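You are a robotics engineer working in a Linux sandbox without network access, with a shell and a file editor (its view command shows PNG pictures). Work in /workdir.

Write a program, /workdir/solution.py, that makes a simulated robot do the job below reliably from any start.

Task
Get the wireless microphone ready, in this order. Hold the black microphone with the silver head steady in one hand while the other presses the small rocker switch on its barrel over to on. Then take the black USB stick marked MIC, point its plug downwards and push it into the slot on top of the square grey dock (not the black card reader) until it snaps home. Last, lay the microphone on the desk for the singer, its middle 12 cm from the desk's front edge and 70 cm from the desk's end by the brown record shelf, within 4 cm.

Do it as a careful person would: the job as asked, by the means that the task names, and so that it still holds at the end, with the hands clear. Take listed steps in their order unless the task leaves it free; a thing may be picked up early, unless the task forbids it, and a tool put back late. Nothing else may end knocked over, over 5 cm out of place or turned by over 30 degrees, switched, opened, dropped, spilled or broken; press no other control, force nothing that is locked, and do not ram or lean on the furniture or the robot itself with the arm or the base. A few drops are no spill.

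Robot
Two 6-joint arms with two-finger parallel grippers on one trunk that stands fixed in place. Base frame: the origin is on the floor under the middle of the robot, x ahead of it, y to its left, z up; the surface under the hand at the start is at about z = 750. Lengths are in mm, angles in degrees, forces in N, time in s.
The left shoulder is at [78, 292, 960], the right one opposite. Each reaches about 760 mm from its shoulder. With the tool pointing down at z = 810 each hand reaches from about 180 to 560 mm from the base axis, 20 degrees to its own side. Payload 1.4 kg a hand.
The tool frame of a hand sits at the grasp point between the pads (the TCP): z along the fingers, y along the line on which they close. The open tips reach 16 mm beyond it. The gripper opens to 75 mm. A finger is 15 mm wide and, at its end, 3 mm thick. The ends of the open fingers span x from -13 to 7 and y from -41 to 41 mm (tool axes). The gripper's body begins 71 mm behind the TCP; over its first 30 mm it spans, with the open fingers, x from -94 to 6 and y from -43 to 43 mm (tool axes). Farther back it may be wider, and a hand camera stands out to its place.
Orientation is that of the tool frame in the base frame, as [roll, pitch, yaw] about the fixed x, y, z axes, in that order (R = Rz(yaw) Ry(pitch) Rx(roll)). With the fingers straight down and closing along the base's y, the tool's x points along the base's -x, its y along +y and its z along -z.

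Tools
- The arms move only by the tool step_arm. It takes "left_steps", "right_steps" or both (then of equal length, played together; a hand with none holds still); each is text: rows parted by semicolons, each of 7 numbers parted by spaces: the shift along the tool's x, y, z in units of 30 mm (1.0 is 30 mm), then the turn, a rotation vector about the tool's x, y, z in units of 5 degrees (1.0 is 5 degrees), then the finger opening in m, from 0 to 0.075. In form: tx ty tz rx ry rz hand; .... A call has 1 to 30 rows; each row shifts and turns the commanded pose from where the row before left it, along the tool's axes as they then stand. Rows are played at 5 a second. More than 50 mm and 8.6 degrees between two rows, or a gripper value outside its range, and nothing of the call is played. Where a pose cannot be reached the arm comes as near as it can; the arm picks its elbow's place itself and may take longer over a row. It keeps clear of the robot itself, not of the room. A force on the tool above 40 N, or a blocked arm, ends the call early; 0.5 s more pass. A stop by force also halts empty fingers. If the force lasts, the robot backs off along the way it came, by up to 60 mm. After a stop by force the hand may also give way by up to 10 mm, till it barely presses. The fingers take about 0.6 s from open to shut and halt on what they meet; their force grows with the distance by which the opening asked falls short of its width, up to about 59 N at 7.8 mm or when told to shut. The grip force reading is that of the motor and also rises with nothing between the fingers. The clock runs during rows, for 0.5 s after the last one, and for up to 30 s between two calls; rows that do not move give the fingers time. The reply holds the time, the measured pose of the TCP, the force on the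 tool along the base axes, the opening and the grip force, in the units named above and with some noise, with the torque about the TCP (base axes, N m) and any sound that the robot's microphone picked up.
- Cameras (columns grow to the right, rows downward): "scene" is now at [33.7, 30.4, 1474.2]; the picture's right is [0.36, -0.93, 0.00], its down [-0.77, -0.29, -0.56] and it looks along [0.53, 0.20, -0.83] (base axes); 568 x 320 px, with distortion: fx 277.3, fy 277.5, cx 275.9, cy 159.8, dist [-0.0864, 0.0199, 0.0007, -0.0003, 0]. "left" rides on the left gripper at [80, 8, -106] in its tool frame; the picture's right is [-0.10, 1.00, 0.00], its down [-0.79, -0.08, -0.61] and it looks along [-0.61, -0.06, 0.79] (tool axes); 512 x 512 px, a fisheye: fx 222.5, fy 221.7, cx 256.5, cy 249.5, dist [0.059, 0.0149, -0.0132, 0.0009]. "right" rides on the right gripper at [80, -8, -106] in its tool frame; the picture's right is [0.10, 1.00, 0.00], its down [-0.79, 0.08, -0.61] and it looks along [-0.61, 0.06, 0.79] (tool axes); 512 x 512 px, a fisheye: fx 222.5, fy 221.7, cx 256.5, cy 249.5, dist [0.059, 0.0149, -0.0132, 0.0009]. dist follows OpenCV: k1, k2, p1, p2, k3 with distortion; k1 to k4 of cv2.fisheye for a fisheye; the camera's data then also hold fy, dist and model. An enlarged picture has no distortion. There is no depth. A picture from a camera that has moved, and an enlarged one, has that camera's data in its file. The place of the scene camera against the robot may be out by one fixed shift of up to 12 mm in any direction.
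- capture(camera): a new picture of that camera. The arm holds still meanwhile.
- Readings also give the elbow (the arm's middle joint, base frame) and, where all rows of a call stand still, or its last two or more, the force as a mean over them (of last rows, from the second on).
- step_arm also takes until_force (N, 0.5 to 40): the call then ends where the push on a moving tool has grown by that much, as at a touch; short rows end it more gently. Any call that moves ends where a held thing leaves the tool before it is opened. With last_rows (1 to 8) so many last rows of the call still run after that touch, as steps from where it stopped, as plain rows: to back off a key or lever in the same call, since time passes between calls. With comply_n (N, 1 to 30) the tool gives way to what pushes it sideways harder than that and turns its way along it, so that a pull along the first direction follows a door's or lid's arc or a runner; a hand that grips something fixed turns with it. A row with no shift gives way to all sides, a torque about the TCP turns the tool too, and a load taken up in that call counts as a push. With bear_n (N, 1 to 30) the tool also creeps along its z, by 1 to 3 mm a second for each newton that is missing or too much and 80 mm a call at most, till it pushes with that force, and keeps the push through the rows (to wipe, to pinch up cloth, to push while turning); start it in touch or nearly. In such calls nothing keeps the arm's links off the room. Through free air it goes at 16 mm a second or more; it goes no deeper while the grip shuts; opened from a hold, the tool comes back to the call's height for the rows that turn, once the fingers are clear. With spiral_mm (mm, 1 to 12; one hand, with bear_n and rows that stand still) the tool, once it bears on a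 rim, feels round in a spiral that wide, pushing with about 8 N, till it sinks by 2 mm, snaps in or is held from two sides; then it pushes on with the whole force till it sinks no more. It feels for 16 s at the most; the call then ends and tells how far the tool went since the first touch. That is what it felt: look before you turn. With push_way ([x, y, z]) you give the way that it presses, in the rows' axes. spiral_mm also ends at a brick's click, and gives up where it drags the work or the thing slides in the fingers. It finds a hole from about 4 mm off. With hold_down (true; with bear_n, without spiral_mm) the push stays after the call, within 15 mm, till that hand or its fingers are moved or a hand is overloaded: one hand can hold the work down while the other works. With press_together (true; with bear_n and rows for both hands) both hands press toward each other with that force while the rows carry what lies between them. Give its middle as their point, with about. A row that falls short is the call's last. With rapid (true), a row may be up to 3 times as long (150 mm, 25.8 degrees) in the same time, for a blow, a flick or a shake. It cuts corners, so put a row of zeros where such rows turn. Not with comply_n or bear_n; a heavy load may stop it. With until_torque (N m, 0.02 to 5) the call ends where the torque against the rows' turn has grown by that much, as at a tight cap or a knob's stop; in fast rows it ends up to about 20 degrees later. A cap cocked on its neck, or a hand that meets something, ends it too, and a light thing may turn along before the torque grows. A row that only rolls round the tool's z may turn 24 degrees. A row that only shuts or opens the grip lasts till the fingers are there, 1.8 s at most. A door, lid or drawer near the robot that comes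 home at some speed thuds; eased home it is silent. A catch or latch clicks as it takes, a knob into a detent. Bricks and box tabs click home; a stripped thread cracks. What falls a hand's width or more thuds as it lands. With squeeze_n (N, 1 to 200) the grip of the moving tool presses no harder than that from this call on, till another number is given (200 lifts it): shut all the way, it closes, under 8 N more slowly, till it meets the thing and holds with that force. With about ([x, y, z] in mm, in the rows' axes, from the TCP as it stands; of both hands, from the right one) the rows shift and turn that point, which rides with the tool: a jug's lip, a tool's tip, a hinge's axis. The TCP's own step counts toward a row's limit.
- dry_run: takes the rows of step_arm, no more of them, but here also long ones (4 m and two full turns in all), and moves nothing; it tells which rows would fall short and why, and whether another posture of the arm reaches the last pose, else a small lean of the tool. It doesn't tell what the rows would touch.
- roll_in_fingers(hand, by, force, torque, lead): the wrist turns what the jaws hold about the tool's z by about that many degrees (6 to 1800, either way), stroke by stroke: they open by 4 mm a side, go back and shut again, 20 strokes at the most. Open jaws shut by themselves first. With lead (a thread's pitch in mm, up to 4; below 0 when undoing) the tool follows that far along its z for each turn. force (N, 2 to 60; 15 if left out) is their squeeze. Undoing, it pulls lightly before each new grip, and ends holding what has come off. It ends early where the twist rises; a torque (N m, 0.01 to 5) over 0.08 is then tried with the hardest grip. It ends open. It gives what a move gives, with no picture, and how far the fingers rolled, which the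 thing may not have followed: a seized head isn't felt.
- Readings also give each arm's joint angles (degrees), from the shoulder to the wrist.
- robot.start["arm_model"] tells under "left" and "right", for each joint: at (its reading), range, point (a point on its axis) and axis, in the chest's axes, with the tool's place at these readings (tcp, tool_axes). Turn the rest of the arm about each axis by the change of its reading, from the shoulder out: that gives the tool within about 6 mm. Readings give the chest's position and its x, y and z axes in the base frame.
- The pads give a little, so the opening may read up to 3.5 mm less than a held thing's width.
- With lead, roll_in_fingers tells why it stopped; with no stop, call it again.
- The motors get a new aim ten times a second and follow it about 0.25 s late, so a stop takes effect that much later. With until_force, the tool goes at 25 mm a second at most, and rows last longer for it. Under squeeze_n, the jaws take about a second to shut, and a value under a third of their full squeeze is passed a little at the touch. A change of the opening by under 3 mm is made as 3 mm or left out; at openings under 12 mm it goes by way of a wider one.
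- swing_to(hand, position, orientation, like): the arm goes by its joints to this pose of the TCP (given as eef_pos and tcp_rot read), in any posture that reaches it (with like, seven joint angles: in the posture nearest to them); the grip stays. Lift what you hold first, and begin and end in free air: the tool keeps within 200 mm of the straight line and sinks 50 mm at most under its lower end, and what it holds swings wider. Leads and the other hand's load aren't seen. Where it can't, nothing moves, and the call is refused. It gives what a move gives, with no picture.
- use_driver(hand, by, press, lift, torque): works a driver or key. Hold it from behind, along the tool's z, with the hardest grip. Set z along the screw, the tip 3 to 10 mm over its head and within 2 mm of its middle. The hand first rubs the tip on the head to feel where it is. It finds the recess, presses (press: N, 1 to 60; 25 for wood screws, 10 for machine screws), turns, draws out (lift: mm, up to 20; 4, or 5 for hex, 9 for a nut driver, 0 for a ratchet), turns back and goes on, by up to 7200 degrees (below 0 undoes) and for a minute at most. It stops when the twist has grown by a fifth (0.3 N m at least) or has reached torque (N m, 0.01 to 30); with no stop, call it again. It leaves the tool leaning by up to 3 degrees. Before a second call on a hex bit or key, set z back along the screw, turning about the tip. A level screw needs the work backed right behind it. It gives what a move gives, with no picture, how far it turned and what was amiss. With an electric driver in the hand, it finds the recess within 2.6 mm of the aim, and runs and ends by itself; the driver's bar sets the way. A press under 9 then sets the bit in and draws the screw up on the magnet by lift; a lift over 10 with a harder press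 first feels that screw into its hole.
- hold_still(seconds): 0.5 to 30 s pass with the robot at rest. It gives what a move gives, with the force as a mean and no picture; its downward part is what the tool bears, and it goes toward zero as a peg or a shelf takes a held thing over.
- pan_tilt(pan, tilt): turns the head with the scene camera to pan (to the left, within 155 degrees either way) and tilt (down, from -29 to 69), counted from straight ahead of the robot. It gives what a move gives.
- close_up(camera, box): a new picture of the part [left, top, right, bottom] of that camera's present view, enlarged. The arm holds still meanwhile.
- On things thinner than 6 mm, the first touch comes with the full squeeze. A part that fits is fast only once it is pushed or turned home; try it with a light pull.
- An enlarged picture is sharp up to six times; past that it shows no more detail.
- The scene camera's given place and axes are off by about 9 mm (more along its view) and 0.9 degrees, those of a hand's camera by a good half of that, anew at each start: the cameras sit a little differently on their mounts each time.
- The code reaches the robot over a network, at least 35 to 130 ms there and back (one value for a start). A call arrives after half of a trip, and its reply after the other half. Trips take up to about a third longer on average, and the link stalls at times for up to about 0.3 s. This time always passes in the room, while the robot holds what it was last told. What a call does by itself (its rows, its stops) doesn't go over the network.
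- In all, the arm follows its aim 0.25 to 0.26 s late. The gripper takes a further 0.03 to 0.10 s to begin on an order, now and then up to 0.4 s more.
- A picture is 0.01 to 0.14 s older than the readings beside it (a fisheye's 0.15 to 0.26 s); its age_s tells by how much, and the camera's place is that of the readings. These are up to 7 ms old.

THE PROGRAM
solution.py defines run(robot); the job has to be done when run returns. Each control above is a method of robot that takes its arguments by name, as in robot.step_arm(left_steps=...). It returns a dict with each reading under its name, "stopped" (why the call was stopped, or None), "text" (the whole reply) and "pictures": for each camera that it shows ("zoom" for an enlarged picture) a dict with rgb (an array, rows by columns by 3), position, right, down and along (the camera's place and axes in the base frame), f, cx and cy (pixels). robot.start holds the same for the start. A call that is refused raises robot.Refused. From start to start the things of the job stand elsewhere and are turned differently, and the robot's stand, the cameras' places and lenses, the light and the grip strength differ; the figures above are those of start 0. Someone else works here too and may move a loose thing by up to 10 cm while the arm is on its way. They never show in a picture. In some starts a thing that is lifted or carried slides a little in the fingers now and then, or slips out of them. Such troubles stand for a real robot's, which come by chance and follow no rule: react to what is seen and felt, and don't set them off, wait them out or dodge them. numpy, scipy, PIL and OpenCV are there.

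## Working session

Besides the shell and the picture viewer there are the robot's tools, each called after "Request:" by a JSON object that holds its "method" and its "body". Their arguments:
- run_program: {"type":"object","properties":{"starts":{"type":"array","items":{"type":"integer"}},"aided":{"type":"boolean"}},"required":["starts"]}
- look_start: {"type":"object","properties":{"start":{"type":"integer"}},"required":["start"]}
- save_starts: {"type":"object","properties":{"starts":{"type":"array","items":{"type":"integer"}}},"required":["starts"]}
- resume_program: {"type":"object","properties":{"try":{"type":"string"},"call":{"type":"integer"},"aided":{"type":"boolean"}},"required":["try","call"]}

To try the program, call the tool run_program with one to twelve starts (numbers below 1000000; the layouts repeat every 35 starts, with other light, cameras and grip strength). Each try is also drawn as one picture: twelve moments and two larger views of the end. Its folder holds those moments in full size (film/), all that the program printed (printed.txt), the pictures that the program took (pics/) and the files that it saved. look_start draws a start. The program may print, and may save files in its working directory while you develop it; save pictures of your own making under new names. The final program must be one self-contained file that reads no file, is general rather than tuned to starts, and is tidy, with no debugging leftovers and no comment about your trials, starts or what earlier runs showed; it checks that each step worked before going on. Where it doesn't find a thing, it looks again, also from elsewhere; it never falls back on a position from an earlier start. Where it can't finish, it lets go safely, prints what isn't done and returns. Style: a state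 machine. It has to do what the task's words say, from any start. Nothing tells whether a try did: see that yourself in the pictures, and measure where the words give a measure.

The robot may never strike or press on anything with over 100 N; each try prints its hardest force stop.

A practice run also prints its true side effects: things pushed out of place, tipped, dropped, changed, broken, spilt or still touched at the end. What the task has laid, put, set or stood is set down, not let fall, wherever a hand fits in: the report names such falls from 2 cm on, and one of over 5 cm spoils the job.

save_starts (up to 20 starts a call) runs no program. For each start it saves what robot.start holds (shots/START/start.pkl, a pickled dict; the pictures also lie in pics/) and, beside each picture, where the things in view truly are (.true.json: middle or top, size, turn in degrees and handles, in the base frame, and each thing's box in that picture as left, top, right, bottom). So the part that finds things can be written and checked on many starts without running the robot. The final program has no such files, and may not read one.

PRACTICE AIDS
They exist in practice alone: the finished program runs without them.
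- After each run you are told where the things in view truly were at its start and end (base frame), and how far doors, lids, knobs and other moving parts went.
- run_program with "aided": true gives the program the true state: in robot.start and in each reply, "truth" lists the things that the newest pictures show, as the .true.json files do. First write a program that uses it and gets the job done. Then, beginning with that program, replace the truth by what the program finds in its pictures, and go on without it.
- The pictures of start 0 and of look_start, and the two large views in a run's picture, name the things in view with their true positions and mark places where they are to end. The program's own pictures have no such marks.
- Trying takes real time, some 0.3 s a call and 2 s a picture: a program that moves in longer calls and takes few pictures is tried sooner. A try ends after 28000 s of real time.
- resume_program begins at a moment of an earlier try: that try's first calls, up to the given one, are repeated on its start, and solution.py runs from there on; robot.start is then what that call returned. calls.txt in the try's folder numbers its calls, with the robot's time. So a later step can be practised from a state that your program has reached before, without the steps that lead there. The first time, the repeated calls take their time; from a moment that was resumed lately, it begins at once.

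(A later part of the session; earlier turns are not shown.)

Request:
{"method": "run_program", "body": {"starts": [197,198,199,200,201,202,203,204,205,206,207,208]}}

```text
start 197: the program ran to its end; ended at 402 s after 268 calls; force stops 0; side effects: none; picture: runs/100_start197/film.png
truly, at the start (base frame, mm): wireless microphone middle [487.0, 137.0, 772.0], turned -135.0 degrees; microphone switch middle [481.0, 159.0, 787.0], turned to -10.0 degrees (shut -10.0, open 10.0); usb dock middle [530.0, -35.0, 766.0], turned 159.0 degrees; pitch wheel middle [347.0, -368.0, 790.0], turned to -0.0 degrees (shut -40.0, open 40.0); octave down button middle [390.0, -409.0, 807.0], slid to -0.0 (shut 0.0, open 2.0); modulation wheel middle [326.0, -389.0, 790.0], turned to -0.0 degrees (shut 0.0, open 80.0); octave up button middle [369.0, -431.0, 807.0], slid to -0.0 (shut 0.0, open 2.0); volume slider middle [303.0, -412.0, 813.0], slid to 22.0 (shut 0.0, open 44.0); midi keyboard power switch middle [347.0, -454.0, 808.0], turned to 10.0 degrees (shut -10.0, open 10.0); usb stick middle [526.0, -316.0, 754.0], turned -73.0 degrees; usb stick middle [510.0, -204.0, 754.0], turned -65.0 degrees; usb stick middle [546.0, -270.0, 754.0], turned -35.0 degrees; first octave c key middle [287.0, -442.0, 799.0], turned to -0.0 degrees (shut 0.0, open 3.0); usb stick middle [550.0, -224.0, 754.0], turned -57.0 degrees; first octave c sharp key middle [302.0, -473.0, 804.0], turned to -0.0 degrees (shut 0.0, open 3.0); first octave d key middle [270.0, -462.0, 799.0], turned to -0.0 degrees (shut 0.0, open 3.0)
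truly, at the end (base frame, mm): wireless microphone middle [335.0, -48.0, 772.0], turned -137.0 degrees; microphone switch middle [330.0, -25.0, 787.0], turned to 10.0 degrees (shut -10.0, open 10.0); usb dock middle [538.0, -49.0, 766.0], turned 160.0 degrees; first octave f sharp key middle [253.0, -524.0, 804.0], turned to -0.0 degrees (shut 0.0, open 3.0); first octave g sharp key middle [234.0, -544.0, 804.0], turned to -0.0 degrees (shut 0.0, open 3.0); first octave g key middle [220.0, -512.0, 799.0], turned to -0.0 degrees (shut 0.0, open 3.0); first octave f key middle [236.0, -493.0, 799.0], turned to -0.0 degrees (shut 0.0, open 3.0); first octave a key middle [202.0, -531.0, 799.0], turned to -0.0 degrees (shut 0.0, open 3.0); first octave d sharp key middle [282.0, -494.0, 804.0], turned to -0.0 degrees (shut 0.0, open 3.0); first octave a sharp key middle [215.0, -564.0, 804.0], turned to -0.0 degrees (shut 0.0, open 3.0); first octave e key middle [251.0, -480.0, 799.0], turned to -0.0 degrees (shut 0.0, open 3.0); first octave b key middle [183.0, -548.0, 799.0], turned to -0.0 degrees (shut 0.0, open 3.0); first octave d key middle [270.0, -462.0, 799.0], turned to -0.0 degrees (shut 0.0, open 3.0); first octave c sharp key middle [302.0, -473.0, 804.0], turned to -0.0 degrees (shut 0.0, open 3.0); second octave c key middle [171.0, -563.0, 799.0], turned to -0.0 degrees (shut 0.0, open 3.0); second octave c sharp key middle [186.0, -594.0, 804.0], turned to -0.0 degrees (shut 0.0, open 3.0)
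truly, parts that move: microphone switch turns from -10 (shut) to 10 (open) degrees: -10 at the start, -10 to 10 on the way, 10 at the end; pitch wheel turns from -40 (shut) to 40 (open) degrees: -0 at the start, -0 to -0 on the way, -0 at the end; octave down button slides from 0 (shut) to 2 (open) mm: -0 at the start, -0 to -0 on the way, -0 at the end; modulation wheel turns from 0 (shut) to 80 (open) degrees: -0 at the start, -0 to -0 on the way, -0 at the end; octave up button slides from 0 (shut) to 2 (open) mm: -0 at the start, -0 to -0 on the way, -0 at the end; volume slider slides from 0 (shut) to 44 (open) mm: 22 at the start, 22 to 22 on the way, 22 at the end; midi keyboard power switch turns from -10 (shut) to 10 (open) degrees: 10 at the start, 10 to 10 on the way, 10 at the end; first octave c key turns from 0 (shut) to 3 (open) degrees: -0 at the start, -0 to -0 on the way, -0 at the end
done: switch the microphone on
done: plug the MIC stick into the dock
done: lay the microphone at the singer's place

start 198: the program ran to its end; ended at 375 s after 237 calls; force stops 0; side effects: none; picture: runs/100_start198/film.png
truly, at the start (base frame, mm): wireless microphone middle [557.0, 66.0, 772.0], turned -135.0 degrees; usb dock middle [609.0, -98.0, 767.0], turned 170.0 degrees; desk front top [173.0, -385.0, 750.0], turned -135.0 degrees; microphone receiver middle [445.0, -49.0, 754.0], turned -135.0 degrees; pitch wheel middle [417.0, -438.0, 790.0], turned to -0.0 degrees (shut -40.0, open 40.0); volume slider middle [374.0, -482.0, 813.0], slid to 22.0 (shut 0.0, open 44.0); modulation wheel middle [396.0, -460.0, 790.0], turned to -0.0 degrees (shut 0.0, open 80.0)
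truly, at the end (base frame, mm): wireless microphone middle [403.0, -129.0, 772.0], turned -136.0 degrees; microphone switch middle [398.0, -107.0, 787.0], turned to 10.0 degrees (shut -10.0, open 10.0); usb dock middle [608.0, -106.0, 766.0], turned 169.0 degrees; desk front top [173.0, -385.0, 750.0], turned -135.0 degrees; first octave f key middle [307.0, -563.0, 799.0], turned to -0.0 degrees (shut 0.0, open 3.0); first octave g key middle [291.0, -583.0, 799.0], turned to -0.0 degrees (shut 0.0, open 3.0); first octave e key middle [322.0, -550.0, 799.0], turned to -0.0 degrees (shut 0.0, open 3.0); first octave a key middle [273.0, -601.0, 799.0], turned to -0.0 degrees (shut 0.0, open 3.0); first octave d key middle [341.0, -532.0, 799.0], turned to -0.0 degrees (shut 0.0, open 3.0); first octave b key middle [254.0, -619.0, 799.0], turned to -0.0 degrees (shut 0.0, open 3.0); first octave f sharp key middle [324.0, -595.0, 804.0], turned to -0.0 degrees (shut 0.0, open 3.0); volume slider middle [374.0, -482.0, 813.0], slid to 22.0 (shut 0.0, open 44.0); first octave g sharp key middle [305.0, -615.0, 804.0], turned to -0.0 degrees (shut 0.0, open 3.0); second octave c key middle [242.0, -634.0, 799.0], turned to -0.0 degrees (shut 0.0, open 3.0); first octave c key middle [358.0, -513.0, 799.0], turned to -0.0 degrees (shut 0.0, open 3.0); first octave d sharp key middle [353.0, -564.0, 804.0], turned to -0.0 degrees (shut 0.0, open 3.0)
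truly, parts that move: pitch wheel turns from -40 (shut) to 40 (open) degrees: -0 at the start, -0 to -0 on the way, -0 at the end; volume slider slides from 0 (shut) to 44 (open) mm: 22 at the start, 22 to 22 on the way, 22 at the end; modulation wheel turns from 0 (shut) to 80 (open) degrees: -0 at the start, -0 to -0 on the way, -0 at the end; first octave f key turns from 0 (shut) to 3 (open) degrees: -0 at the start, -0 to -0 on the way, -0 at the end; first octave g key turns from 0 (shut) to 3 (open) degrees: -0 at the start, -0 to -0 on the way, -0 at the end; first octave e key turns from 0 (shut) to 3 (open) degrees: -0 at the start, -0 to -0 on the way, -0 at the end; first octave a key turns from 0 (shut) to 3 (open) degrees: -0 at the start, -0 to -0 on the way, -0 at the end; first octave d key turns from 0 (shut) to 3 (open) degrees: -0 at the start, -0 to -0 on the way, -0 at the end
done: switch the microphone on
done: plug the MIC stick into the dock
done: lay the microphone at the singer's place

start 199: the program ran to its end; ended at 326 s after 197 calls; force stops 0; side effects: none; picture: runs/100_start199/film.png
truly, at the start (base frame, mm): wireless microphone middle [522.0, 101.0, 772.0], turned -135.0 degrees; microphone switch middle [516.0, 124.0, 787.0], turned to -10.0 degrees (shut -10.0, open 10.0); usb dock middle [578.0, -81.0, 764.0], turned -47.0 degrees; pitch wheel middle [382.0, -403.0, 790.0], turned to -0.0 degrees (shut -40.0, open 40.0); modulation wheel middle [361.0, -425.0, 790.0], turned to -0.0 degrees (shut 0.0, open 80.0); octave down button middle [425.0, -445.0, 807.0], slid to -0.0 (shut 0.0, open 2.0); volume slider middle [338.0, -447.0, 813.0], slid to 22.0 (shut 0.0, open 44.0); octave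 up button middle [405.0, -466.0, 807.0], slid to -0.0 (shut 0.0, open 2.0); usb stick middle [545.0, -240.0, 754.0], turned -65.0 degrees; midi keyboard power switch middle [382.0, -489.0, 808.0], turned to 10.0 degrees (shut -10.0, open 10.0); first octave c key middle [322.0, -477.0, 799.0], turned to -0.0 degrees (shut 0.0, open 3.0); usb stick middle [561.0, -351.0, 754.0], turned -73.0 degrees; usb stick middle [582.0, -306.0, 754.0], turned -35.0 degrees; usb stick middle [585.0, -259.0, 754.0], turned -57.0 degrees; first octave c sharp key middle [338.0, -508.0, 804.0], turned to -0.0 degrees (shut 0.0, open 3.0); first octave d key middle [305.0, -497.0, 799.0], turned to -0.0 degrees (shut 0.0, open 3.0)
truly, at the end (base frame, mm): wireless microphone middle [374.0, -73.0, 772.0], turned -135.0 degrees; microphone switch middle [369.0, -51.0, 787.0], turned to 10.0 degrees (shut -10.0, open 10.0); usb dock middle [578.0, -82.0, 764.0], turned -46.0 degrees; first octave f key middle [272.0, -528.0, 799.0], turned to -0.0 degrees (shut 0.0, open 3.0); first octave g key middle [255.0, -547.0, 799.0], turned to -0.0 degrees (shut 0.0, open 3.0); first octave e key middle [286.0, -515.0, 799.0], turned to -0.0 degrees (shut 0.0, open 3.0); first octave a key middle [237.0, -566.0, 799.0], turned to -0.0 degrees (shut 0.0, open 3.0); first octave f sharp key middle [289.0, -559.0, 804.0], turned to -0.0 degrees (shut 0.0, open 3.0); first octave g sharp key middle [270.0, -579.0, 804.0], turned to -0.0 degrees (shut 0.0, open 3.0); first octave d key middle [305.0, -497.0, 799.0], turned to -0.0 degrees (shut 0.0, open 3.0); first octave d sharp key middle [318.0, -529.0, 804.0], turned to -0.0 degrees (shut 0.0, open 3.0); first octave b key middle [219.0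, -584.0, 799.0], turned to -0.0 degrees (shut 0.0, open 3.0); first octave a sharp key middle [251.0, -599.0, 804.0], turned to -0.0 degrees (shut 0.0, open 3.0); volume slider middle [338.0, -447.0, 813.0], slid to 22.0 (shut 0.0, open 44.0); first octave c key middle [322.0, -477.0, 799.0], turned to -0.0 degrees (shut 0.0, open 3.0); first octave c sharp key middle [338.0, -508.0, 804.0], turned to -0.0 degrees (shut 0.0, open 3.0)
truly, parts that move: microphone switch turns from -10 (shut) to 10 (open) degrees: -10 at the start, -10 to 10 on the way, 10 at the end; pitch wheel turns from -40 (shut) to 40 (open) degrees: -0 at the start, -0 to -0 on the way, -0 at the end; modulation wheel turns from 0 (shut) to 80 (open) degrees: -0 at the start, -0 to -0 on the way, -0 at the end; octave down button slides from 0 (shut) to 2 (open) mm: -0 at the start, -0 to -0 on the way, -0 at the end; volume slider slides from 0 (shut) to 44 (open) mm: 22 at the start, 22 to 22 on the way, 22 at the end; octave up button slides from 0 (shut) to 2 (open) mm: -0 at the start, -0 to -0 on the way, -0 at the end; midi keyboard power switch turns from -10 (shut) to 10 (open) degrees: 10 at the start, 10 to 10 on the way, 10 at the end; first octave c key turns from 0 (shut) to 3 (open) degrees: -0 at the start, -0 to -0 on the way, -0 at the end
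done: switch the microphone on
done: plug the MIC stick into the dock
done: lay the microphone at the singer's place

start 200: the program ran to its end; ended at 791 s after 474 calls; force stops 0; side effects: none; picture: runs/100_start200/film.png
truly, at the start (base frame, mm): wireless microphone middle [522.0, 101.0, 772.0], turned -135.0 degrees; usb dock middle [559.0, -120.0, 764.0], turned -33.0 degrees; microphone receiver middle [410.0, -14.0, 754.0], turned -135.0 degrees; pitch wheel middle [382.0, -403.0, 790.0], turned to -0.0 degrees (shut -40.0, open 40.0); volume slider middle [338.0, -447.0, 813.0], slid to 22.0 (shut 0.0, open 44.0); modulation wheel middle [361.0, -425.0, 790.0], turned to -0.0 degrees (shut 0.0, open 80.0); usb stick middle [545.0, -240.0, 754.0], turned -65.0 degrees; octave down button middle [425.0, -445.0, 807.0], slid to -0.0 (shut 0.0, open 2.0); first octave c key middle [322.0, -477.0, 799.0], turned to -0.0 degrees (shut 0.0, open 3.0); reader cord middle [585.0, -59.0, 760.0]; octave up button middle [405.0, -466.0, 807.0], slid to -0.0 (shut 0.0, open 2.0); first octave d key middle [305.0, -497.0, 799.0], turned to -0.0 degrees (shut 0.0, open 3.0)
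truly, at the end (base frame, mm): wireless microphone middle [375.0, -79.0, 772.0], turned 21.0 degrees; microphone switch middle [357.0, -63.0, 786.0], turned to 10.0 degrees (shut -10.0, open 10.0); usb dock middle [548.0, -116.0, 764.0], turned -34.0 degrees; first octave f key middle [272.0, -528.0, 799.0], turned to -0.0 degrees (shut 0.0, open 3.0); first octave e key middle [286.0, -515.0, 799.0], turned to -0.0 degrees (shut 0.0, open 3.0); first octave g key middle [255.0, -547.0, 799.0], turned to -0.0 degrees (shut 0.0, open 3.0); first octave d key middle [305.0, -497.0, 799.0], turned to -0.0 degrees (shut 0.0, open 3.0); first octave f sharp key middle [289.0, -559.0, 804.0], turned to -0.0 degrees (shut 0.0, open 3.0); volume slider middle [338.0, -447.0, 813.0], slid to 22.0 (shut 0.0, open 44.0); first octave a key middle [237.0, -566.0, 799.0], turned to -0.0 degrees (shut 0.0, open 3.0); first octave d sharp key middle [318.0, -529.0, 804.0], turned to -0.0 degrees (shut 0.0, open 3.0); first octave g sharp key middle [270.0, -579.0, 804.0], turned to -0.0 degrees (shut 0.0, open 3.0); first octave c key middle [322.0, -477.0, 799.0], turned to -0.0 degrees (shut 0.0, open 3.0); first octave c sharp key middle [338.0, -508.0, 804.0], turned to -0.0 degrees (shut 0.0, open 3.0); first octave b key middle [219.0, -584.0, 799.0], turned to -0.0 degrees (shut 0.0, open 3.0); first octave a sharp key middle [251.0, -599.0, 804.0], turned to -0.0 degrees (shut 0.0, open 3.0)
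truly, parts that move: pitch wheel turns from -40 (shut) to 40 (open) degrees: -0 at the start, -0 to -0 on the way, -0 at the end; volume slider slides from 0 (shut) to 44 (open) mm: 22 at the start, 22 to 22 on the way, 22 at the end; modulation wheel turns from 0 (shut) to 80 (open) degrees: -0 at the start, -0 to -0 on the way, -0 at the end; octave down button slides from 0 (shut) to 2 (open) mm: -0 at the start, -0 to -0 on the way, -0 at the end; first octave c key turns from 0 (shut) to 3 (open) degrees: -0 at the start, -0 to -0 on the way, -0 at the end; octave up button slides from 0 (shut) to 2 (open) mm: -0 at the start, -0 to -0 on the way, -0 at the end; first octave d key turns from 0 (shut) to 3 (open) degrees: -0 at the start, -0 to -0 on the way, -0 at the end; first octave f key turns from 0 (shut) to 3 (open) degrees: -0 at the start, -0 to -0 on the way, -0 at the end
take_mic: a move fell short: stopped in row 7 (left hand): the held thing left the tool; the commanded pose is now the measured one
take_mic: a move fell short: stopped in row 5 (left hand): the held thing left the tool; the commanded pose is now the measured one
done: switch the microphone on
done: plug the MIC stick into the dock
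done: lay the microphone at the singer's place

start 201: the program ran to its end; ended at 372 s after 238 calls; force stops 0; side effects: none; picture: runs/100_start201/film.png
truly, at the start (base frame, mm): wireless microphone middle [487.0, 137.0, 772.0], turned -135.0 degrees; microphone switch middle [481.0, 159.0, 787.0], turned to -10.0 degrees (shut -10.0, open 10.0); usb dock middle [545.0, -50.0, 764.0], turned -102.0 degrees; pitch wheel middle [347.0, -368.0, 790.0], turned to -0.0 degrees (shut -40.0, open 40.0); octave down button middle [390.0, -409.0, 807.0], slid to -0.0 (shut 0.0, open 2.0); modulation wheel middle [326.0, -389.0, 790.0], turned to -0.0 degrees (shut 0.0, open 80.0); octave up button middle [369.0, -431.0, 807.0], slid to -0.0 (shut 0.0, open 2.0); volume slider middle [303.0, -412.0, 813.0], slid to 22.0 (shut 0.0, open 44.0); midi keyboard power switch middle [347.0, -454.0, 808.0], turned to 10.0 degrees (shut -10.0, open 10.0); usb stick middle [526.0, -316.0, 754.0], turned -73.0 degrees; usb stick middle [510.0, -204.0, 754.0], turned -65.0 degrees; first octave c key middle [287.0, -442.0, 799.0], turned to -0.0 degrees (shut 0.0, open 3.0); usb stick middle [546.0, -270.0, 754.0], turned -35.0 degrees; first octave c sharp key middle [302.0, -473.0, 804.0], turned to -0.0 degrees (shut 0.0, open 3.0); usb stick middle [550.0, -224.0, 754.0], turned -57.0 degrees; first octave d key middle [270.0, -462.0, 799.0], turned to -0.0 degrees (shut 0.0, open 3.0)
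truly, at the end (base frame, mm): wireless microphone middle [330.0, -54.0, 772.0], turned 14.0 degrees; microphone switch middle [310.0, -37.0, 762.0], turned to 10.0 degrees (shut -10.0, open 10.0); usb dock middle [536.0, -55.0, 764.0], turned -101.0 degrees; first octave f sharp key middle [253.0, -524.0, 804.0], turned to -0.0 degrees (shut 0.0, open 3.0); first octave g sharp key middle [234.0, -544.0, 804.0], turned to -0.0 degrees (shut 0.0, open 3.0); first octave g key middle [220.0, -512.0, 799.0], turned to -0.0 degrees (shut 0.0, open 3.0); first octave f key middle [236.0, -493.0, 799.0], turned to -0.0 degrees (shut 0.0, open 3.0); first octave a key middle [202.0, -531.0, 799.0], turned to -0.0 degrees (shut 0.0, open 3.0); first octave a sharp key middle [215.0, -564.0, 804.0], turned to -0.0 degrees (shut 0.0, open 3.0); first octave e key middle [251.0, -480.0, 799.0], turned to -0.0 degrees (shut 0.0, open 3.0); first octave d sharp key middle [282.0, -494.0, 804.0], turned to -0.0 degrees (shut 0.0, open 3.0); first octave b key middle [183.0, -548.0, 799.0], turned to -0.0 degrees (shut 0.0, open 3.0); first octave d key middle [270.0, -462.0, 799.0], turned to -0.0 degrees (shut 0.0, open 3.0); first octave c sharp key middle [302.0, -473.0, 804.0], turned to -0.0 degrees (shut 0.0, open 3.0); second octave c key middle [171.0, -563.0, 799.0], turned to -0.0 degrees (shut 0.0, open 3.0); second octave c sharp key middle [186.0, -594.0, 804.0], turned to -0.0 degrees (shut 0.0, open 3.0)
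truly, parts that move: microphone switch turns from -10 (shut) to 10 (open) degrees: -10 at the start, -10 to 10 on the way, 10 at the end; pitch wheel turns from -40 (shut) to 40 (open) degrees: -0 at the start, -0 to -0 on the way, -0 at the end; octave down button slides from 0 (shut) to 2 (open) mm: -0 at the start, -0 to -0 on the way, -0 at the end; modulation wheel turns from 0 (shut) to 80 (open) degrees: -0 at the start, -0 to -0 on the way, -0 at the end; octave up button slides from 0 (shut) to 2 (open) mm: -0 at the start, -0 to -0 on the way, -0 at the end; volume slider slides from 0 (shut) to 44 (open) mm: 22 at the start, 22 to 22 on the way, 22 at the end; midi keyboard power switch turns from -10 (shut) to 10 (open) degrees: 10 at the start, 10 to 10 on the way, 10 at the end; first octave c key turns from 0 (shut) to 3 (open) degrees: -0 at the start, -0 to -0 on the way, -0 at the end
lay_mic: a move fell short: stopped in row 6 (left hand): the held thing left the tool; the commanded pose is now the measured one
take_mic: a move fell short: stopped in row 7 (left hand): the held thing left the tool; the commanded pose is now the measured one
done: switch the microphone on
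done: plug the MIC stick into the dock
done: lay the microphone at the singer's place

start 202: the program ran to its end; ended at 460 s after 293 calls; force stops 0; side effects: none; picture: runs/100_start202/film.png
truly, at the start (base frame, mm): wireless microphone middle [487.0, 137.0, 772.0], turned -135.0 degrees; microphone switch middle [481.0, 159.0, 787.0], turned to -10.0 degrees (shut -10.0, open 10.0); usb dock middle [523.0, -71.0, 764.0], turned -141.0 degrees; pitch wheel middle [347.0, -368.0, 790.0], turned to -0.0 degrees (shut -40.0, open 40.0); octave down button middle [390.0, -409.0, 807.0], slid to -0.0 (shut 0.0, open 2.0); modulation wheel middle [326.0, -389.0, 790.0], turned to -0.0 degrees (shut 0.0, open 80.0); octave up button middle [369.0, -431.0, 807.0], slid to -0.0 (shut 0.0, open 2.0); volume slider middle [303.0, -412.0, 813.0], slid to 22.0 (shut 0.0, open 44.0); midi keyboard power switch middle [347.0, -454.0, 808.0], turned to 10.0 degrees (shut -10.0, open 10.0); usb stick middle [526.0, -316.0, 754.0], turned -73.0 degrees; usb stick middle [510.0, -204.0, 754.0], turned -65.0 degrees; usb stick middle [546.0, -270.0, 754.0], turned -35.0 degrees; first octave c key middle [287.0, -442.0, 799.0], turned to -0.0 degrees (shut 0.0, open 3.0); first octave c sharp key middle [302.0, -473.0, 804.0], turned to -0.0 degrees (shut 0.0, open 3.0); usb stick middle [550.0, -224.0, 754.0], turned -57.0 degrees; first octave d key middle [270.0, -462.0, 799.0], turned to -0.0 degrees (shut 0.0, open 3.0)
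truly, at the end (base frame, mm): wireless microphone middle [336.0, -45.0, 772.0], turned -143.0 degrees; microphone switch middle [334.0, -22.0, 787.0], turned to 10.0 degrees (shut -10.0, open 10.0); usb dock middle [523.0, -73.0, 764.0], turned -139.0 degrees; first octave f sharp key middle [253.0, -524.0, 804.0], turned to -0.0 degrees (shut 0.0, open 3.0); first octave f key middle [236.0, -493.0, 799.0], turned to -0.0 degrees (shut 0.0, open 3.0); first octave d sharp key middle [282.0, -494.0, 804.0], turned to -0.0 degrees (shut 0.0, open 3.0); first octave e key middle [251.0, -480.0, 799.0], turned to -0.0 degrees (shut 0.0, open 3.0); first octave g key middle [220.0, -512.0, 799.0], turned to -0.0 degrees (shut 0.0, open 3.0); first octave g sharp key middle [234.0, -544.0, 804.0], turned to -0.0 degrees (shut 0.0, open 3.0); first octave d key middle [270.0, -462.0, 799.0], turned to -0.0 degrees (shut 0.0, open 3.0); first octave c sharp key middle [302.0, -473.0, 804.0], turned to -0.0 degrees (shut 0.0, open 3.0); first octave a key middle [202.0, -531.0, 799.0], turned to -0.0 degrees (shut 0.0, open 3.0); first octave a sharp key middle [215.0, -564.0, 804.0], turned to -0.0 degrees (shut 0.0, open 3.0); volume slider middle [303.0, -412.0, 813.0], slid to 22.0 (shut 0.0, open 44.0); first octave c key middle [287.0, -442.0, 799.0], turned to -0.0 degrees (shut 0.0, open 3.0); first octave b key middle [183.0, -548.0, 799.0], turned to -0.0 degrees (shut 0.0, open 3.0)
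truly, parts that move: microphone switch turns from -10 (shut) to 10 (open) degrees: -10 at the start, -10 to 10 on the way, 10 at the end; pitch wheel turns from -40 (shut) to 40 (open) degrees: -0 at the start, -0 to -0 on the way, -0 at the end; octave down button slides from 0 (shut) to 2 (open) mm: -0 at the start, -0 to -0 on the way, -0 at the end; modulation wheel turns from 0 (shut) to 80 (open) degrees: -0 at the start, -0 to -0 on the way, -0 at the end; octave up button slides from 0 (shut) to 2 (open) mm: -0 at the start, -0 to -0 on the way, -0 at the end; volume slider slides from 0 (shut) to 44 (open) mm: 22 at the start, 22 to 22 on the way, 22 at the end; midi keyboard power switch turns from -10 (shut) to 10 (open) degrees: 10 at the start, 10 to 10 on the way, 10 at the end; first octave c key turns from 0 (shut) to 3 (open) degrees: -0 at the start, -0 to -0 on the way, -0 at the end
take_mic: a move fell short: stopped in row 5 (left hand): the held thing left the tool; the commanded pose is now the measured one
take_mic: a move fell short: stopped in row 7 (left hand): the held thing left the tool; the commanded pose is now the measured one
done: switch the microphone on
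done: plug the MIC stick into the dock
done: lay the microphone at the singer's place

start 203: the program ran to its end; ended at 362 s after 221 calls; force stops 0; side effects: none; picture: runs/100_start203/film.png
truly, at the start (base frame, mm): wireless microphone middle [557.0, 137.0, 772.0], turned -135.0 degrees; microphone switch middle [552.0, 159.0, 787.0], turned to -10.0 degrees (shut -10.0, open 10.0); usb dock middle [598.0, -44.0, 764.0], turned -52.0 degrees; desk front top [173.0, -315.0, 750.0], turned -135.0 degrees; pitch wheel middle [417.0, -368.0, 790.0], turned to -0.0 degrees (shut -40.0, open 40.0); modulation wheel middle [396.0, -389.0, 790.0], turned to -0.0 degrees (shut 0.0, open 80.0); volume slider middle [374.0, -412.0, 813.0], slid to 22.0 (shut 0.0, open 44.0); octave down button middle [461.0, -409.0, 807.0], slid to -0.0 (shut 0.0, open 2.0); octave up button middle [440.0, -431.0, 807.0], slid to -0.0 (shut 0.0, open 2.0); first octave c key middle [358.0, -442.0, 799.0], turned to -0.0 degrees (shut 0.0, open 3.0); midi keyboard power switch middle [418.0, -454.0, 808.0], turned to 10.0 degrees (shut -10.0, open 10.0); first octave d key middle [341.0, -462.0, 799.0], turned to -0.0 degrees (shut 0.0, open 3.0); first octave c sharp key middle [373.0, -473.0, 804.0], turned to -0.0 degrees (shut 0.0, open 3.0); first octave e key middle [322.0, -480.0, 799.0], turned to -0.0 degrees (shut 0.0, open 3.0); first octave d sharp key middle [353.0, -494.0, 804.0], turned to -0.0 degrees (shut 0.0, open 3.0); first octave f key middle [307.0, -493.0, 799.0], turned to -0.0 degrees (shut 0.0, open 3.0)
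truly, at the end (base frame, mm): wireless microphone middle [405.0, -44.0, 772.0], turned -137.0 degrees; microphone switch middle [400.0, -22.0, 787.0], turned to 10.0 degrees (shut -10.0, open 10.0); usb dock middle [595.0, -50.0, 764.0], turned -51.0 degrees; desk front top [173.0, -315.0, 750.0], turned -135.0 degrees; first octave b key middle [254.0, -548.0, 799.0], turned to -0.0 degrees (shut 0.0, open 3.0); first octave a key middle [273.0, -531.0, 799.0], turned to -0.0 degrees (shut 0.0, open 3.0); second octave c key middle [242.0, -563.0, 799.0], turned to -0.0 degrees (shut 0.0, open 3.0); first octave g key middle [291.0, -512.0, 799.0], turned to -0.0 degrees (shut 0.0, open 3.0); first octave a sharp key middle [286.0, -564.0, 804.0], turned to -0.0 degrees (shut 0.0, open 3.0); first octave g sharp key middle [305.0, -544.0, 804.0], turned to -0.0 degrees (shut 0.0, open 3.0); second octave d key middle [224.0, -583.0, 799.0], turned to -0.0 degrees (shut 0.0, open 3.0); second octave c sharp key middle [257.0, -594.0, 804.0], turned to -0.0 degrees (shut 0.0, open 3.0); first octave f key middle [307.0, -493.0, 799.0], turned to -0.0 degrees (shut 0.0, open 3.0); first octave f sharp key middle [324.0, -524.0, 804.0], turned to -0.0 degrees (shut 0.0, open 3.0); second octave e key middle [205.0, -601.0, 799.0], turned to -0.0 degrees (shut 0.0, open 3.0); second octave d sharp key middle [237.0, -615.0, 804.0], turned to -0.0 degrees (shut 0.0, open 3.0)
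truly, parts that move: microphone switch turns from -10 (shut) to 10 (open) degrees: -10 at the start, -10 to 10 on the way, 10 at the end; pitch wheel turns from -40 (shut) to 40 (open) degrees: -0 at the start, -0 to -0 on the way, -0 at the end; modulation wheel turns from 0 (shut) to 80 (open) degrees: -0 at the start, -0 to -0 on the way, -0 at the end; volume slider slides from 0 (shut) to 44 (open) mm: 22 at the start, 22 to 22 on the way, 22 at the end; octave down button slides from 0 (shut) to 2 (open) mm: -0 at the start, -0 to -0 on the way, -0 at the end; octave up button slides from 0 (shut) to 2 (open) mm: -0 at the start, -0 to -0 on the way, -0 at the end; first octave c key turns from 0 (shut) to 3 (open) degrees: -0 at the start, -0 to -0 on the way, -0 at the end; midi keyboard power switch turns from -10 (shut) to 10 (open) degrees: 10 at the start, 10 to 10 on the way, 10 at the end
done: switch the microphone on
done: plug the MIC stick into the dock
done: lay the microphone at the singer's place

start 204: the program ran to its end; ended at 361 s after 219 calls; force stops 0; side effects: none; picture: runs/100_start204/film.png
truly, at the start (base frame, mm): wireless microphone middle [557.0, 137.0, 772.0], turned -135.0 degrees; microphone switch middle [552.0, 159.0, 787.0], turned to -10.0 degrees (shut -10.0, open 10.0); usb dock middle [608.0, -56.0, 766.0], turned -43.0 degrees; desk front top [173.0, -315.0, 750.0], turned -135.0 degrees; pitch wheel middle [417.0, -368.0, 790.0], turned to -0.0 degrees (shut -40.0, open 40.0); modulation wheel middle [396.0, -389.0, 790.0], turned to -0.0 degrees (shut 0.0, open 80.0); volume slider middle [374.0, -412.0, 813.0], slid to 22.0 (shut 0.0, open 44.0); octave down button middle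 [461.0, -409.0, 807.0], slid to -0.0 (shut 0.0, open 2.0); octave up button middle [440.0, -431.0, 807.0], slid to -0.0 (shut 0.0, open 2.0); first octave c key middle [358.0, -442.0, 799.0], turned to -0.0 degrees (shut 0.0, open 3.0); midi keyboard power switch middle [418.0, -454.0, 808.0], turned to 10.0 degrees (shut -10.0, open 10.0); first octave d key middle [341.0, -462.0, 799.0], turned to -0.0 degrees (shut 0.0, open 3.0); first octave c sharp key middle [373.0, -473.0, 804.0], turned to -0.0 degrees (shut 0.0, open 3.0); first octave e key middle [322.0, -480.0, 799.0], turned to -0.0 degrees (shut 0.0, open 3.0); first octave d sharp key middle [353.0, -494.0, 804.0], turned to -0.0 degrees (shut 0.0, open 3.0); first octave f key middle [307.0, -493.0, 799.0], turned to -0.0 degrees (shut 0.0, open 3.0)
truly, at the end (base frame, mm): wireless microphone middle [396.0, -49.0, 772.0], turned -133.0 degrees; microphone switch middle [389.0, -27.0, 787.0], turned to 10.0 degrees (shut -10.0, open 10.0); usb dock middle [603.0, -51.0, 766.0], turned -44.0 degrees; desk front top [173.0, -315.0, 750.0], turned -135.0 degrees; first octave a key middle [273.0, -531.0, 799.0], turned to -0.0 degrees (shut 0.0, open 3.0); first octave b key middle [254.0, -548.0, 799.0], turned to -0.0 degrees (shut 0.0, open 3.0); first octave g key middle [291.0, -512.0, 799.0], turned to -0.0 degrees (shut 0.0, open 3.0); second octave c key middle [242.0, -563.0, 799.0], turned to -0.0 degrees (shut 0.0, open 3.0); first octave a sharp key middle [286.0, -564.0, 804.0], turned to -0.0 degrees (shut 0.0, open 3.0); first octave g sharp key middle [305.0, -544.0, 804.0], turned to -0.0 degrees (shut 0.0, open 3.0); first octave f key middle [307.0, -493.0, 799.0], turned to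 -0.0 degrees (shut 0.0, open 3.0); second octave d key middle [224.0, -583.0, 799.0], turned to -0.0 degrees (shut 0.0, open 3.0); second octave c sharp key middle [257.0, -594.0, 804.0], turned to -0.0 degrees (shut 0.0, open 3.0); first octave f sharp key middle [324.0, -524.0, 804.0], turned to -0.0 degrees (shut 0.0, open 3.0); first octave e key middle [322.0, -480.0, 799.0], turned to -0.0 degrees (shut 0.0, open 3.0); second octave e key middle [205.0, -601.0, 799.0], turned to -0.0 degrees (shut 0.0, open 3.0)
truly, parts that move: microphone switch turns from -10 (shut) to 10 (open) degrees: -10 at the start, -10 to 10 on the way, 10 at the end; pitch wheel turns from -40 (shut) to 40 (open) degrees: -0 at the start, -0 to -0 on the way, -0 at the end; modulation wheel turns from 0 (shut) to 80 (open) degrees: -0 at the start, -0 to -0 on the way, -0 at the end; volume slider slides from 0 (shut) to 44 (open) mm: 22 at the start, 22 to 22 on the way, 22 at the end; octave down button slides from 0 (shut) to 2 (open) mm: -0 at the start, -0 to -0 on the way, -0 at the end; octave up button slides from 0 (shut) to 2 (open) mm: -0 at the start, -0 to -0 on the way, -0 at the end; first octave c key turns from 0 (shut) to 3 (open) degrees: -0 at the start, -0 to -0 on the way, -0 at the end; midi keyboard power switch turns from -10 (shut) to 10 (open) degrees: 10 at the start, 10 to 10 on the way, 10 at the end
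done: switch the microphone on
done: plug the MIC stick into the dock
done: lay the microphone at the singer's place

start 205: the program ran to its end; ended at 500 s after 296 calls; force stops 0; side effects: none; picture: runs/100_start205/film.png
truly, at the start (base frame, mm): wireless microphone middle [557.0, 66.0, 772.0], turned -135.0 degrees; usb dock middle [574.0, -134.0, 765.0], turned -52.0 degrees; desk front top [173.0, -385.0, 750.0], turned -135.0 degrees; microphone receiver middle [445.0, -49.0, 754.0], turned -135.0 degrees; pitch wheel middle [417.0, -438.0, 790.0], turned to -0.0 degrees (shut -40.0, open 40.0); volume slider middle [374.0, -482.0, 813.0], slid to 22.0 (shut 0.0, open 44.0); modulation wheel middle [397.0, -460.0, 790.0], turned to -0.0 degrees (shut 0.0, open 80.0)
truly, at the end (base frame, mm): wireless microphone middle [406.0, -117.0, 772.0], turned -135.0 degrees; microphone switch middle [400.0, -95.0, 787.0], turned to 10.0 degrees (shut -10.0, open 10.0); usb dock middle [575.0, -135.0, 764.0], turned -49.0 degrees; desk front top [173.0, -385.0, 750.0], turned -135.0 degrees; first octave f key middle [307.0, -563.0, 799.0], turned to -0.0 degrees (shut 0.0, open 3.0); first octave g key middle [291.0, -583.0, 799.0], turned to -0.0 degrees (shut 0.0, open 3.0); first octave e key middle [322.0, -550.0, 799.0], turned to -0.0 degrees (shut 0.0, open 3.0); first octave a key middle [273.0, -601.0, 799.0], turned to -0.0 degrees (shut 0.0, open 3.0); first octave b key middle [254.0, -619.0, 799.0], turned to -0.0 degrees (shut 0.0, open 3.0); first octave d key middle [341.0, -532.0, 799.0], turned to -0.0 degrees (shut 0.0, open 3.0); first octave f sharp key middle [324.0, -595.0, 804.0], turned to -0.0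 degrees (shut 0.0, open 3.0); first octave g sharp key middle [305.0, -614.0, 804.0], turned to -0.0 degrees (shut 0.0, open 3.0); volume slider middle [374.0, -482.0, 813.0], slid to 22.0 (shut 0.0, open 44.0); second octave c key middle [242.0, -634.0, 799.0], turned to -0.0 degrees (shut 0.0, open 3.0); first octave d sharp key middle [353.0, -564.0, 804.0], turned to -0.0 degrees (shut 0.0, open 3.0); first octave c key middle [358.0, -513.0, 799.0], turned to -0.0 degrees (shut 0.0, open 3.0)
truly, parts that move: pitch wheel turns from -40 (shut) to 40 (open) degrees: -0 at the start, -0 to -0 on the way, -0 at the end; volume slider slides from 0 (shut) to 44 (open) mm: 22 at the start, 22 to 22 on the way, 22 at the end; modulation wheel turns from 0 (shut) to 80 (open) degrees: -0 at the start, -0 to -0 on the way, -0 at the end; first octave f key turns from 0 (shut) to 3 (open) degrees: -0 at the start, -0 to -0 on the way, -0 at the end; first octave g key turns from 0 (shut) to 3 (open) degrees: -0 at the start, -0 to -0 on the way, -0 at the end; first octave e key turns from 0 (shut) to 3 (open) degrees: -0 at the start, -0 to -0 on the way, -0 at the end; first octave a key turns from 0 (shut) to 3 (open) degrees: -0 at the start, -0 to -0 on the way, -0 at the end; first octave b key turns from 0 (shut) to 3 (open) degrees: -0 at the start, -0 to -0 on the way, -0 at the end
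take_mic: a move fell short: stopped in row 7 (left hand): the held thing left the tool; the commanded pose is now the measured one
done: switch the microphone on
done: plug the MIC stick into the dock
done: lay the microphone at the singer's place

start 206: the program ran to its end; ended at 324 s after 201 calls; force stops 0; side effects: none; picture: runs/100_start206/film.png
truly, at the start (base frame, mm): wireless microphone middle [522.0, 172.0, 772.0], turned -135.0 degrees; microphone switch middle [516.0, 195.0, 787.0], turned to -10.0 degrees (shut -10.0, open 10.0); usb dock middle [519.0, -89.0, 764.0], turned -46.0 degrees; pitch wheel middle [382.0, -332.0, 790.0], turned to -0.0 degrees (shut -40.0, open 40.0); octave down button middle [425.0, -374.0, 807.0], slid to -0.0 (shut 0.0, open 2.0); modulation wheel middle [361.0, -354.0, 790.0], turned to -0.0 degrees (shut 0.0, open 80.0); volume slider middle [338.0, -376.0, 813.0], slid to 22.0 (shut 0.0, open 44.0); octave up button middle [405.0, -396.0, 807.0], slid to -0.0 (shut 0.0, open 2.0); midi keyboard power switch middle [382.0, -419.0, 808.0], turned to 10.0 degrees (shut -10.0, open 10.0); first octave c key middle [322.0, -407.0, 799.0], turned to -0.0 degrees (shut 0.0, open 3.0); first octave c sharp key middle [338.0, -438.0, 804.0], turned to -0.0 degrees (shut 0.0, open 3.0); first octave d key middle [305.0, -426.0, 799.0], turned to -0.0 degrees (shut 0.0, open 3.0); first octave d sharp key middle [318.0, -458.0, 804.0], turned to -0.0 degrees (shut 0.0, open 3.0); first octave e key middle [286.0, -444.0, 799.0], turned to -0.0 degrees (shut 0.0, open 3.0); usb stick middle [561.0, -280.0, 754.0], turned -73.0 degrees; mini keyboard first c key middle [511.0, -445.0, 767.0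], slid to -0.0 (shut 0.0, open 3.0)
truly, at the end (base frame, mm): wireless microphone middle [370.0, -9.0, 772.0], turned -137.0 degrees; microphone switch middle [365.0, 14.0, 788.0], turned to 10.0 degrees (shut -10.0, open 10.0); usb dock middle [518.0, -92.0, 764.0], turned -46.0 degrees; first octave a sharp key middle [251.0, -528.0, 804.0], turned to -0.0 degrees (shut 0.0, open 3.0); first octave g sharp key middle [270.0, -508.0, 804.0], turned to -0.0 degrees (shut 0.0, open 3.0); first octave a key middle [237.0, -495.0, 799.0], turned to -0.0 degrees (shut 0.0, open 3.0); first octave b key middle [219.0, -513.0, 799.0], turned to -0.0 degrees (shut 0.0, open 3.0); first octave g key middle [255.0, -477.0, 799.0], turned to -0.0 degrees (shut 0.0, open 3.0); first octave f sharp key middle [289.0, -489.0, 804.0], turned to -0.0 degrees (shut 0.0, open 3.0); second octave c key middle [206.0, -528.0, 799.0], turned to -0.0 degrees (shut 0.0, open 3.0); second octave c sharp key middle [222.0, -559.0, 804.0], turned to -0.0 degrees (shut 0.0, open 3.0); first octave f key middle [272.0, -457.0, 799.0], turned to -0.0 degrees (shut 0.0, open 3.0); second octave d key middle [189.0, -548.0, 799.0], turned to -0.0 degrees (shut 0.0, open 3.0); first octave e key middle [286.0, -444.0, 799.0], turned to -0.0 degrees (shut 0.0, open 3.0); second octave d sharp key middle [202.0, -579.0, 804.0], turned to -0.0 degrees (shut 0.0, open 3.0); first octave d sharp key middle [318.0, -458.0, 804.0], turned to -0.0 degrees (shut 0.0, open 3.0)
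truly, parts that move: microphone switch turns from -10 (shut) to 10 (open) degrees: -10 at the start, -10 to 10 on the way, 10 at the end; pitch wheel turns from -40 (shut) to 40 (open) degrees: -0 at the start, -0 to -0 on the way, -0 at the end; octave down button slides from 0 (shut) to 2 (open) mm: -0 at the start, -0 to -0 on the way, -0 at the end; modulation wheel turns from 0 (shut) to 80 (open) degrees: -0 at the start, -0 to -0 on the way, -0 at the end; volume slider slides from 0 (shut) to 44 (open) mm: 22 at the start, 22 to 22 on the way, 22 at the end; octave up button slides from 0 (shut) to 2 (open) mm: -0 at the start, -0 to -0 on the way, -0 at the end; midi keyboard power switch turns from -10 (shut) to 10 (open) degrees: 10 at the start, 10 to 10 on the way, 10 at the end; first octave c key turns from 0 (shut) to 3 (open) degrees: -0 at the start, -0 to -0 on the way, -0 at the end
done: switch the microphone on
done: plug the MIC stick into the dock
done: lay the microphone at the singer's place

start 207: the program ran to its end; ended at 524 s after 333 calls; force stops 0; side effects: none; picture: runs/100_start207/film.png
truly, at the start (base frame, mm): wireless microphone middle [522.0, 101.0, 772.0], turned -135.0 degrees; microphone switch middle [516.0, 124.0, 787.0], turned to -10.0 degrees (shut -10.0, open 10.0); usb dock middle [598.0, -115.0, 767.0], turned 15.0 degrees; pitch wheel middle [382.0, -403.0, 790.0], turned to -0.0 degrees (shut -40.0, open 40.0); modulation wheel middle [361.0, -425.0, 790.0], turned to -0.0 degrees (shut 0.0, open 80.0); octave down button middle [425.0, -445.0, 807.0], slid to -0.0 (shut 0.0, open 2.0); volume slider middle [338.0, -447.0, 813.0], slid to 22.0 (shut 0.0, open 44.0); octave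 up button middle [405.0, -466.0, 807.0], slid to -0.0 (shut 0.0, open 2.0); usb stick middle [545.0, -240.0, 754.0], turned -65.0 degrees; midi keyboard power switch middle [382.0, -489.0, 808.0], turned to 10.0 degrees (shut -10.0, open 10.0); first octave c key middle [322.0, -477.0, 799.0], turned to -0.0 degrees (shut 0.0, open 3.0); usb stick middle [561.0, -351.0, 754.0], turned -73.0 degrees; usb stick middle [582.0, -306.0, 754.0], turned -35.0 degrees; usb stick middle [585.0, -259.0, 754.0], turned -57.0 degrees; first octave c sharp key middle [338.0, -508.0, 804.0], turned to -0.0 degrees (shut 0.0, open 3.0); first octave d key middle [305.0, -497.0, 799.0], turned to -0.0 degrees (shut 0.0, open 3.0)
truly, at the end (base frame, mm): wireless microphone middle [367.0, -81.0, 772.0], turned -4.0 degrees; microphone switch middle [356.0, -61.0, 787.0], turned to 10.0 degrees (shut -10.0, open 10.0); usb dock middle [626.0, -108.0, 766.0], turned 34.0 degrees; first octave f key middle [272.0, -528.0, 799.0], turned to -0.0 degrees (shut 0.0, open 3.0); first octave g key middle [255.0, -547.0, 799.0], turned to -0.0 degrees (shut 0.0, open 3.0); first octave e key middle [286.0, -515.0, 799.0], turned to -0.0 degrees (shut 0.0, open 3.0); first octave f sharp key middle [289.0, -559.0, 804.0], turned to -0.0 degrees (shut 0.0, open 3.0); first octave a key middle [237.0, -566.0, 799.0], turned to -0.0 degrees (shut 0.0, open 3.0); first octave d key middle [305.0, -497.0, 799.0], turned to -0.0 degrees (shut 0.0, open 3.0); first octave g sharp key middle [270.0, -579.0, 804.0], turned to -0.0 degrees (shut 0.0, open 3.0); first octave d sharp key middle [318.0, -529.0, 804.0], turned to -0.0 degrees (shut 0.0, open 3.0); volume slider middle [338.0, -447.0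, 813.0], slid to 22.0 (shut 0.0, open 44.0); first octave b key middle [219.0, -584.0, 799.0], turned to -0.0 degrees (shut 0.0, open 3.0); first octave c key middle [322.0, -477.0, 799.0], turned to -0.0 degrees (shut 0.0, open 3.0); first octave a sharp key middle [251.0, -599.0, 804.0], turned to -0.0 degrees (shut 0.0, open 3.0); first octave c sharp key middle [338.0, -508.0, 804.0], turned to -0.0 degrees (shut 0.0, open 3.0)
truly, parts that move: microphone switch turns from -10 (shut) to 10 (open) degrees: -10 at the start, -10 to 10 on the way, 10 at the end; pitch wheel turns from -40 (shut) to 40 (open) degrees: -0 at the start, -0 to -0 on the way, -0 at the end; modulation wheel turns from 0 (shut) to 80 (open) degrees: -0 at the start, -0 to -0 on the way, -0 at the end; octave down button slides from 0 (shut) to 2 (open) mm: -0 at the start, -0 to -0 on the way, -0 at the end; volume slider slides from 0 (shut) to 44 (open) mm: 22 at the start, 22 to 22 on the way, 22 at the end; octave up button slides from 0 (shut) to 2 (open) mm: -0 at the start, -0 to -0 on the way, -0 at the end; midi keyboard power switch turns from -10 (shut) to 10 (open) degrees: 10 at the start, 10 to 10 on the way, 10 at the end; first octave c key turns from 0 (shut) to 3 (open) degrees: -0 at the start, -0 to -0 on the way, -0 at the end
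take_mic: a move fell short: stopped in row 6 (left hand): the held thing left the tool; the commanded pose is now the measured one
take_mic: a move fell short: stopped in row 6 (left hand): the held thing left the tool; the commanded pose is now the measured one
done: switch the microphone on
done: plug the MIC stick into the dock
done: lay the microphone at the singer's place

start 208: the program ran to its end; ended at 405 s after 246 calls; force stops 0; side effects: none; picture: runs/100_start208/film.png
truly, at the start (base frame, mm): wireless microphone middle [522.0, 101.0, 772.0], turned -135.0 degrees; microphone switch middle [516.0, 124.0, 787.0], turned to -10.0 degrees (shut -10.0, open 10.0); usb dock middle [612.0, -122.0, 766.0], turned 14.0 degrees; pitch wheel middle [382.0, -403.0, 790.0], turned to -0.0 degrees (shut -40.0, open 40.0); modulation wheel middle [361.0, -425.0, 790.0], turned to -0.0 degrees (shut 0.0, open 80.0); octave down button middle [425.0, -445.0, 807.0], slid to -0.0 (shut 0.0, open 2.0); volume slider middle [338.0, -447.0, 813.0], slid to 22.0 (shut 0.0, open 44.0); octave up button middle [405.0, -466.0, 807.0], slid to -0.0 (shut 0.0, open 2.0); usb stick middle [545.0, -240.0, 754.0], turned -65.0 degrees; midi keyboard power switch middle [382.0, -489.0, 808.0], turned to 10.0 degrees (shut -10.0, open 10.0); first octave c key middle [322.0, -477.0, 799.0], turned to -0.0 degrees (shut 0.0, open 3.0); usb stick middle [561.0, -351.0, 754.0], turned -73.0 degrees; usb stick middle [582.0, -306.0, 754.0], turned -35.0 degrees; usb stick middle [585.0, -259.0, 754.0], turned -57.0 degrees; first octave c sharp key middle [338.0, -508.0, 804.0], turned to -0.0 degrees (shut 0.0, open 3.0); first octave d key middle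 [305.0, -497.0, 799.0], turned to -0.0 degrees (shut 0.0, open 3.0)
truly, at the end (base frame, mm): wireless microphone middle [364.0, -82.0, 772.0], turned -148.0 degrees; microphone switch middle [362.0, -58.0, 786.0], turned to 10.0 degrees (shut -10.0, open 10.0); usb dock middle [611.0, -125.0, 766.0], turned 15.0 degrees; first octave f key middle [272.0, -528.0, 799.0], turned to -0.0 degrees (shut 0.0, open 3.0); first octave g key middle [255.0, -547.0, 799.0], turned to -0.0 degrees (shut 0.0, open 3.0); first octave e key middle [286.0, -515.0, 799.0], turned to -0.0 degrees (shut 0.0, open 3.0); first octave a key middle [237.0, -566.0, 799.0], turned to -0.0 degrees (shut 0.0, open 3.0); first octave f sharp key middle [289.0, -559.0, 804.0], turned to -0.0 degrees (shut 0.0, open 3.0); first octave g sharp key middle [270.0, -579.0, 804.0], turned to -0.0 degrees (shut 0.0, open 3.0); first octave d key middle [305.0, -497.0, 799.0], turned to -0.0 degrees (shut 0.0, open 3.0); first octave d sharp key middle [318.0, -529.0, 804.0], turned to -0.0 degrees (shut 0.0, open 3.0); first octave b key middle [219.0, -584.0, 799.0], turned to -0.0 degrees (shut 0.0, open 3.0); first octave a sharp key middle [251.0, -599.0, 804.0], turned to -0.0 degrees (shut 0.0, open 3.0); volume slider middle [338.0, -447.0, 813.0], slid to 22.0 (shut 0.0, open 44.0); first octave c key middle [322.0, -477.0, 799.0], turned to -0.0 degrees (shut 0.0, open 3.0); first octave c sharp key middle [338.0, -508.0, 804.0], turned to -0.0 degrees (shut 0.0, open 3.0)
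truly, parts that move: microphone switch turns from -10 (shut) to 10 (open) degrees: -10 at the start, -10 to 10 on the way, 10 at the end; pitch wheel turns from -40 (shut) to 40 (open) degrees: -0 at the start, -0 to -0 on the way, -0 at the end; modulation wheel turns from 0 (shut) to 80 (open) degrees: -0 at the start, -0 to -0 on the way, -0 at the end; octave down button slides from 0 (shut) to 2 (open) mm: -0 at the start, -0 to -0 on the way, -0 at the end; volume slider slides from 0 (shut) to 44 (open) mm: 22 at the start, 22 to 22 on the way, 22 at the end; octave up button slides from 0 (shut) to 2 (open) mm: -0 at the start, -0 to -0 on the way, -0 at the end; midi keyboard power switch turns from -10 (shut) to 10 (open) degrees: 10 at the start, 10 to 10 on the way, 10 at the end; first octave c key turns from 0 (shut) to 3 (open) degrees: -0 at the start, -0 to -0 on the way, -0 at the end
done: switch the microphone on
done: plug the MIC stick into the dock
done: lay the microphone at the singer's place
```

```bash
cd /workdir; ls runs/100_start201 runs/100_start201/film; ls runs/100_start201/pics | tail -8; python3 -c "
from PIL import Image
print(Image.open('runs/100_start201/film.png').size)"; cat dev/goals.py | head -40
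```

```text
runs/100_start201:
calls.txt
film
film.png
pics
printed.txt
solution.py

runs/100_start201/film:
00_0s.png
01_23s.png
02_45s.png
03_69s.png
04_92s.png
05_120s.png
06_140s.png
07_179s.png
08_227s.png
09_280s.png
10_323s.png
11_372s.png
249_zoom.json
249_zoom.png
252_zoom.json
252_zoom.png
273_scene.json
273_scene.png
274_zoom.json
274_zoom.png
(1280, 1000)
import sys,glob,re,numpy as np
E=[]
for run in sys.argv[1:]:
  for R in sorted(glob.glob(f'/workdir/runs/{run}*')):
    try: text=open(R+'/log.txt').read()
    except: continue
    m=re.search(r'# find microphone .*?array\(\[(.*?)\]',text); g=re.search(r'# goal \[(.*?)\]',text); t=re.search(r'T microphone \[(.*?)\]',text)
    if not(m and g): continue
    t=t or m
    m,g,t=(np.array(x[1].replace(',',' ').split(),float)[:2] for x in (m,g,t))
    e=g-m+(157,183); a=np.array([[.707,.707],[.707,-.707]]); E.append(a@e)
    print(R.split('/')[-1].replace('_start','/'),np.round(a@(m-t)).astype(int),np.round(a@e).astype(int),end=' | ')
print(); print(np.mean(E,0),np.std(E,0))
```

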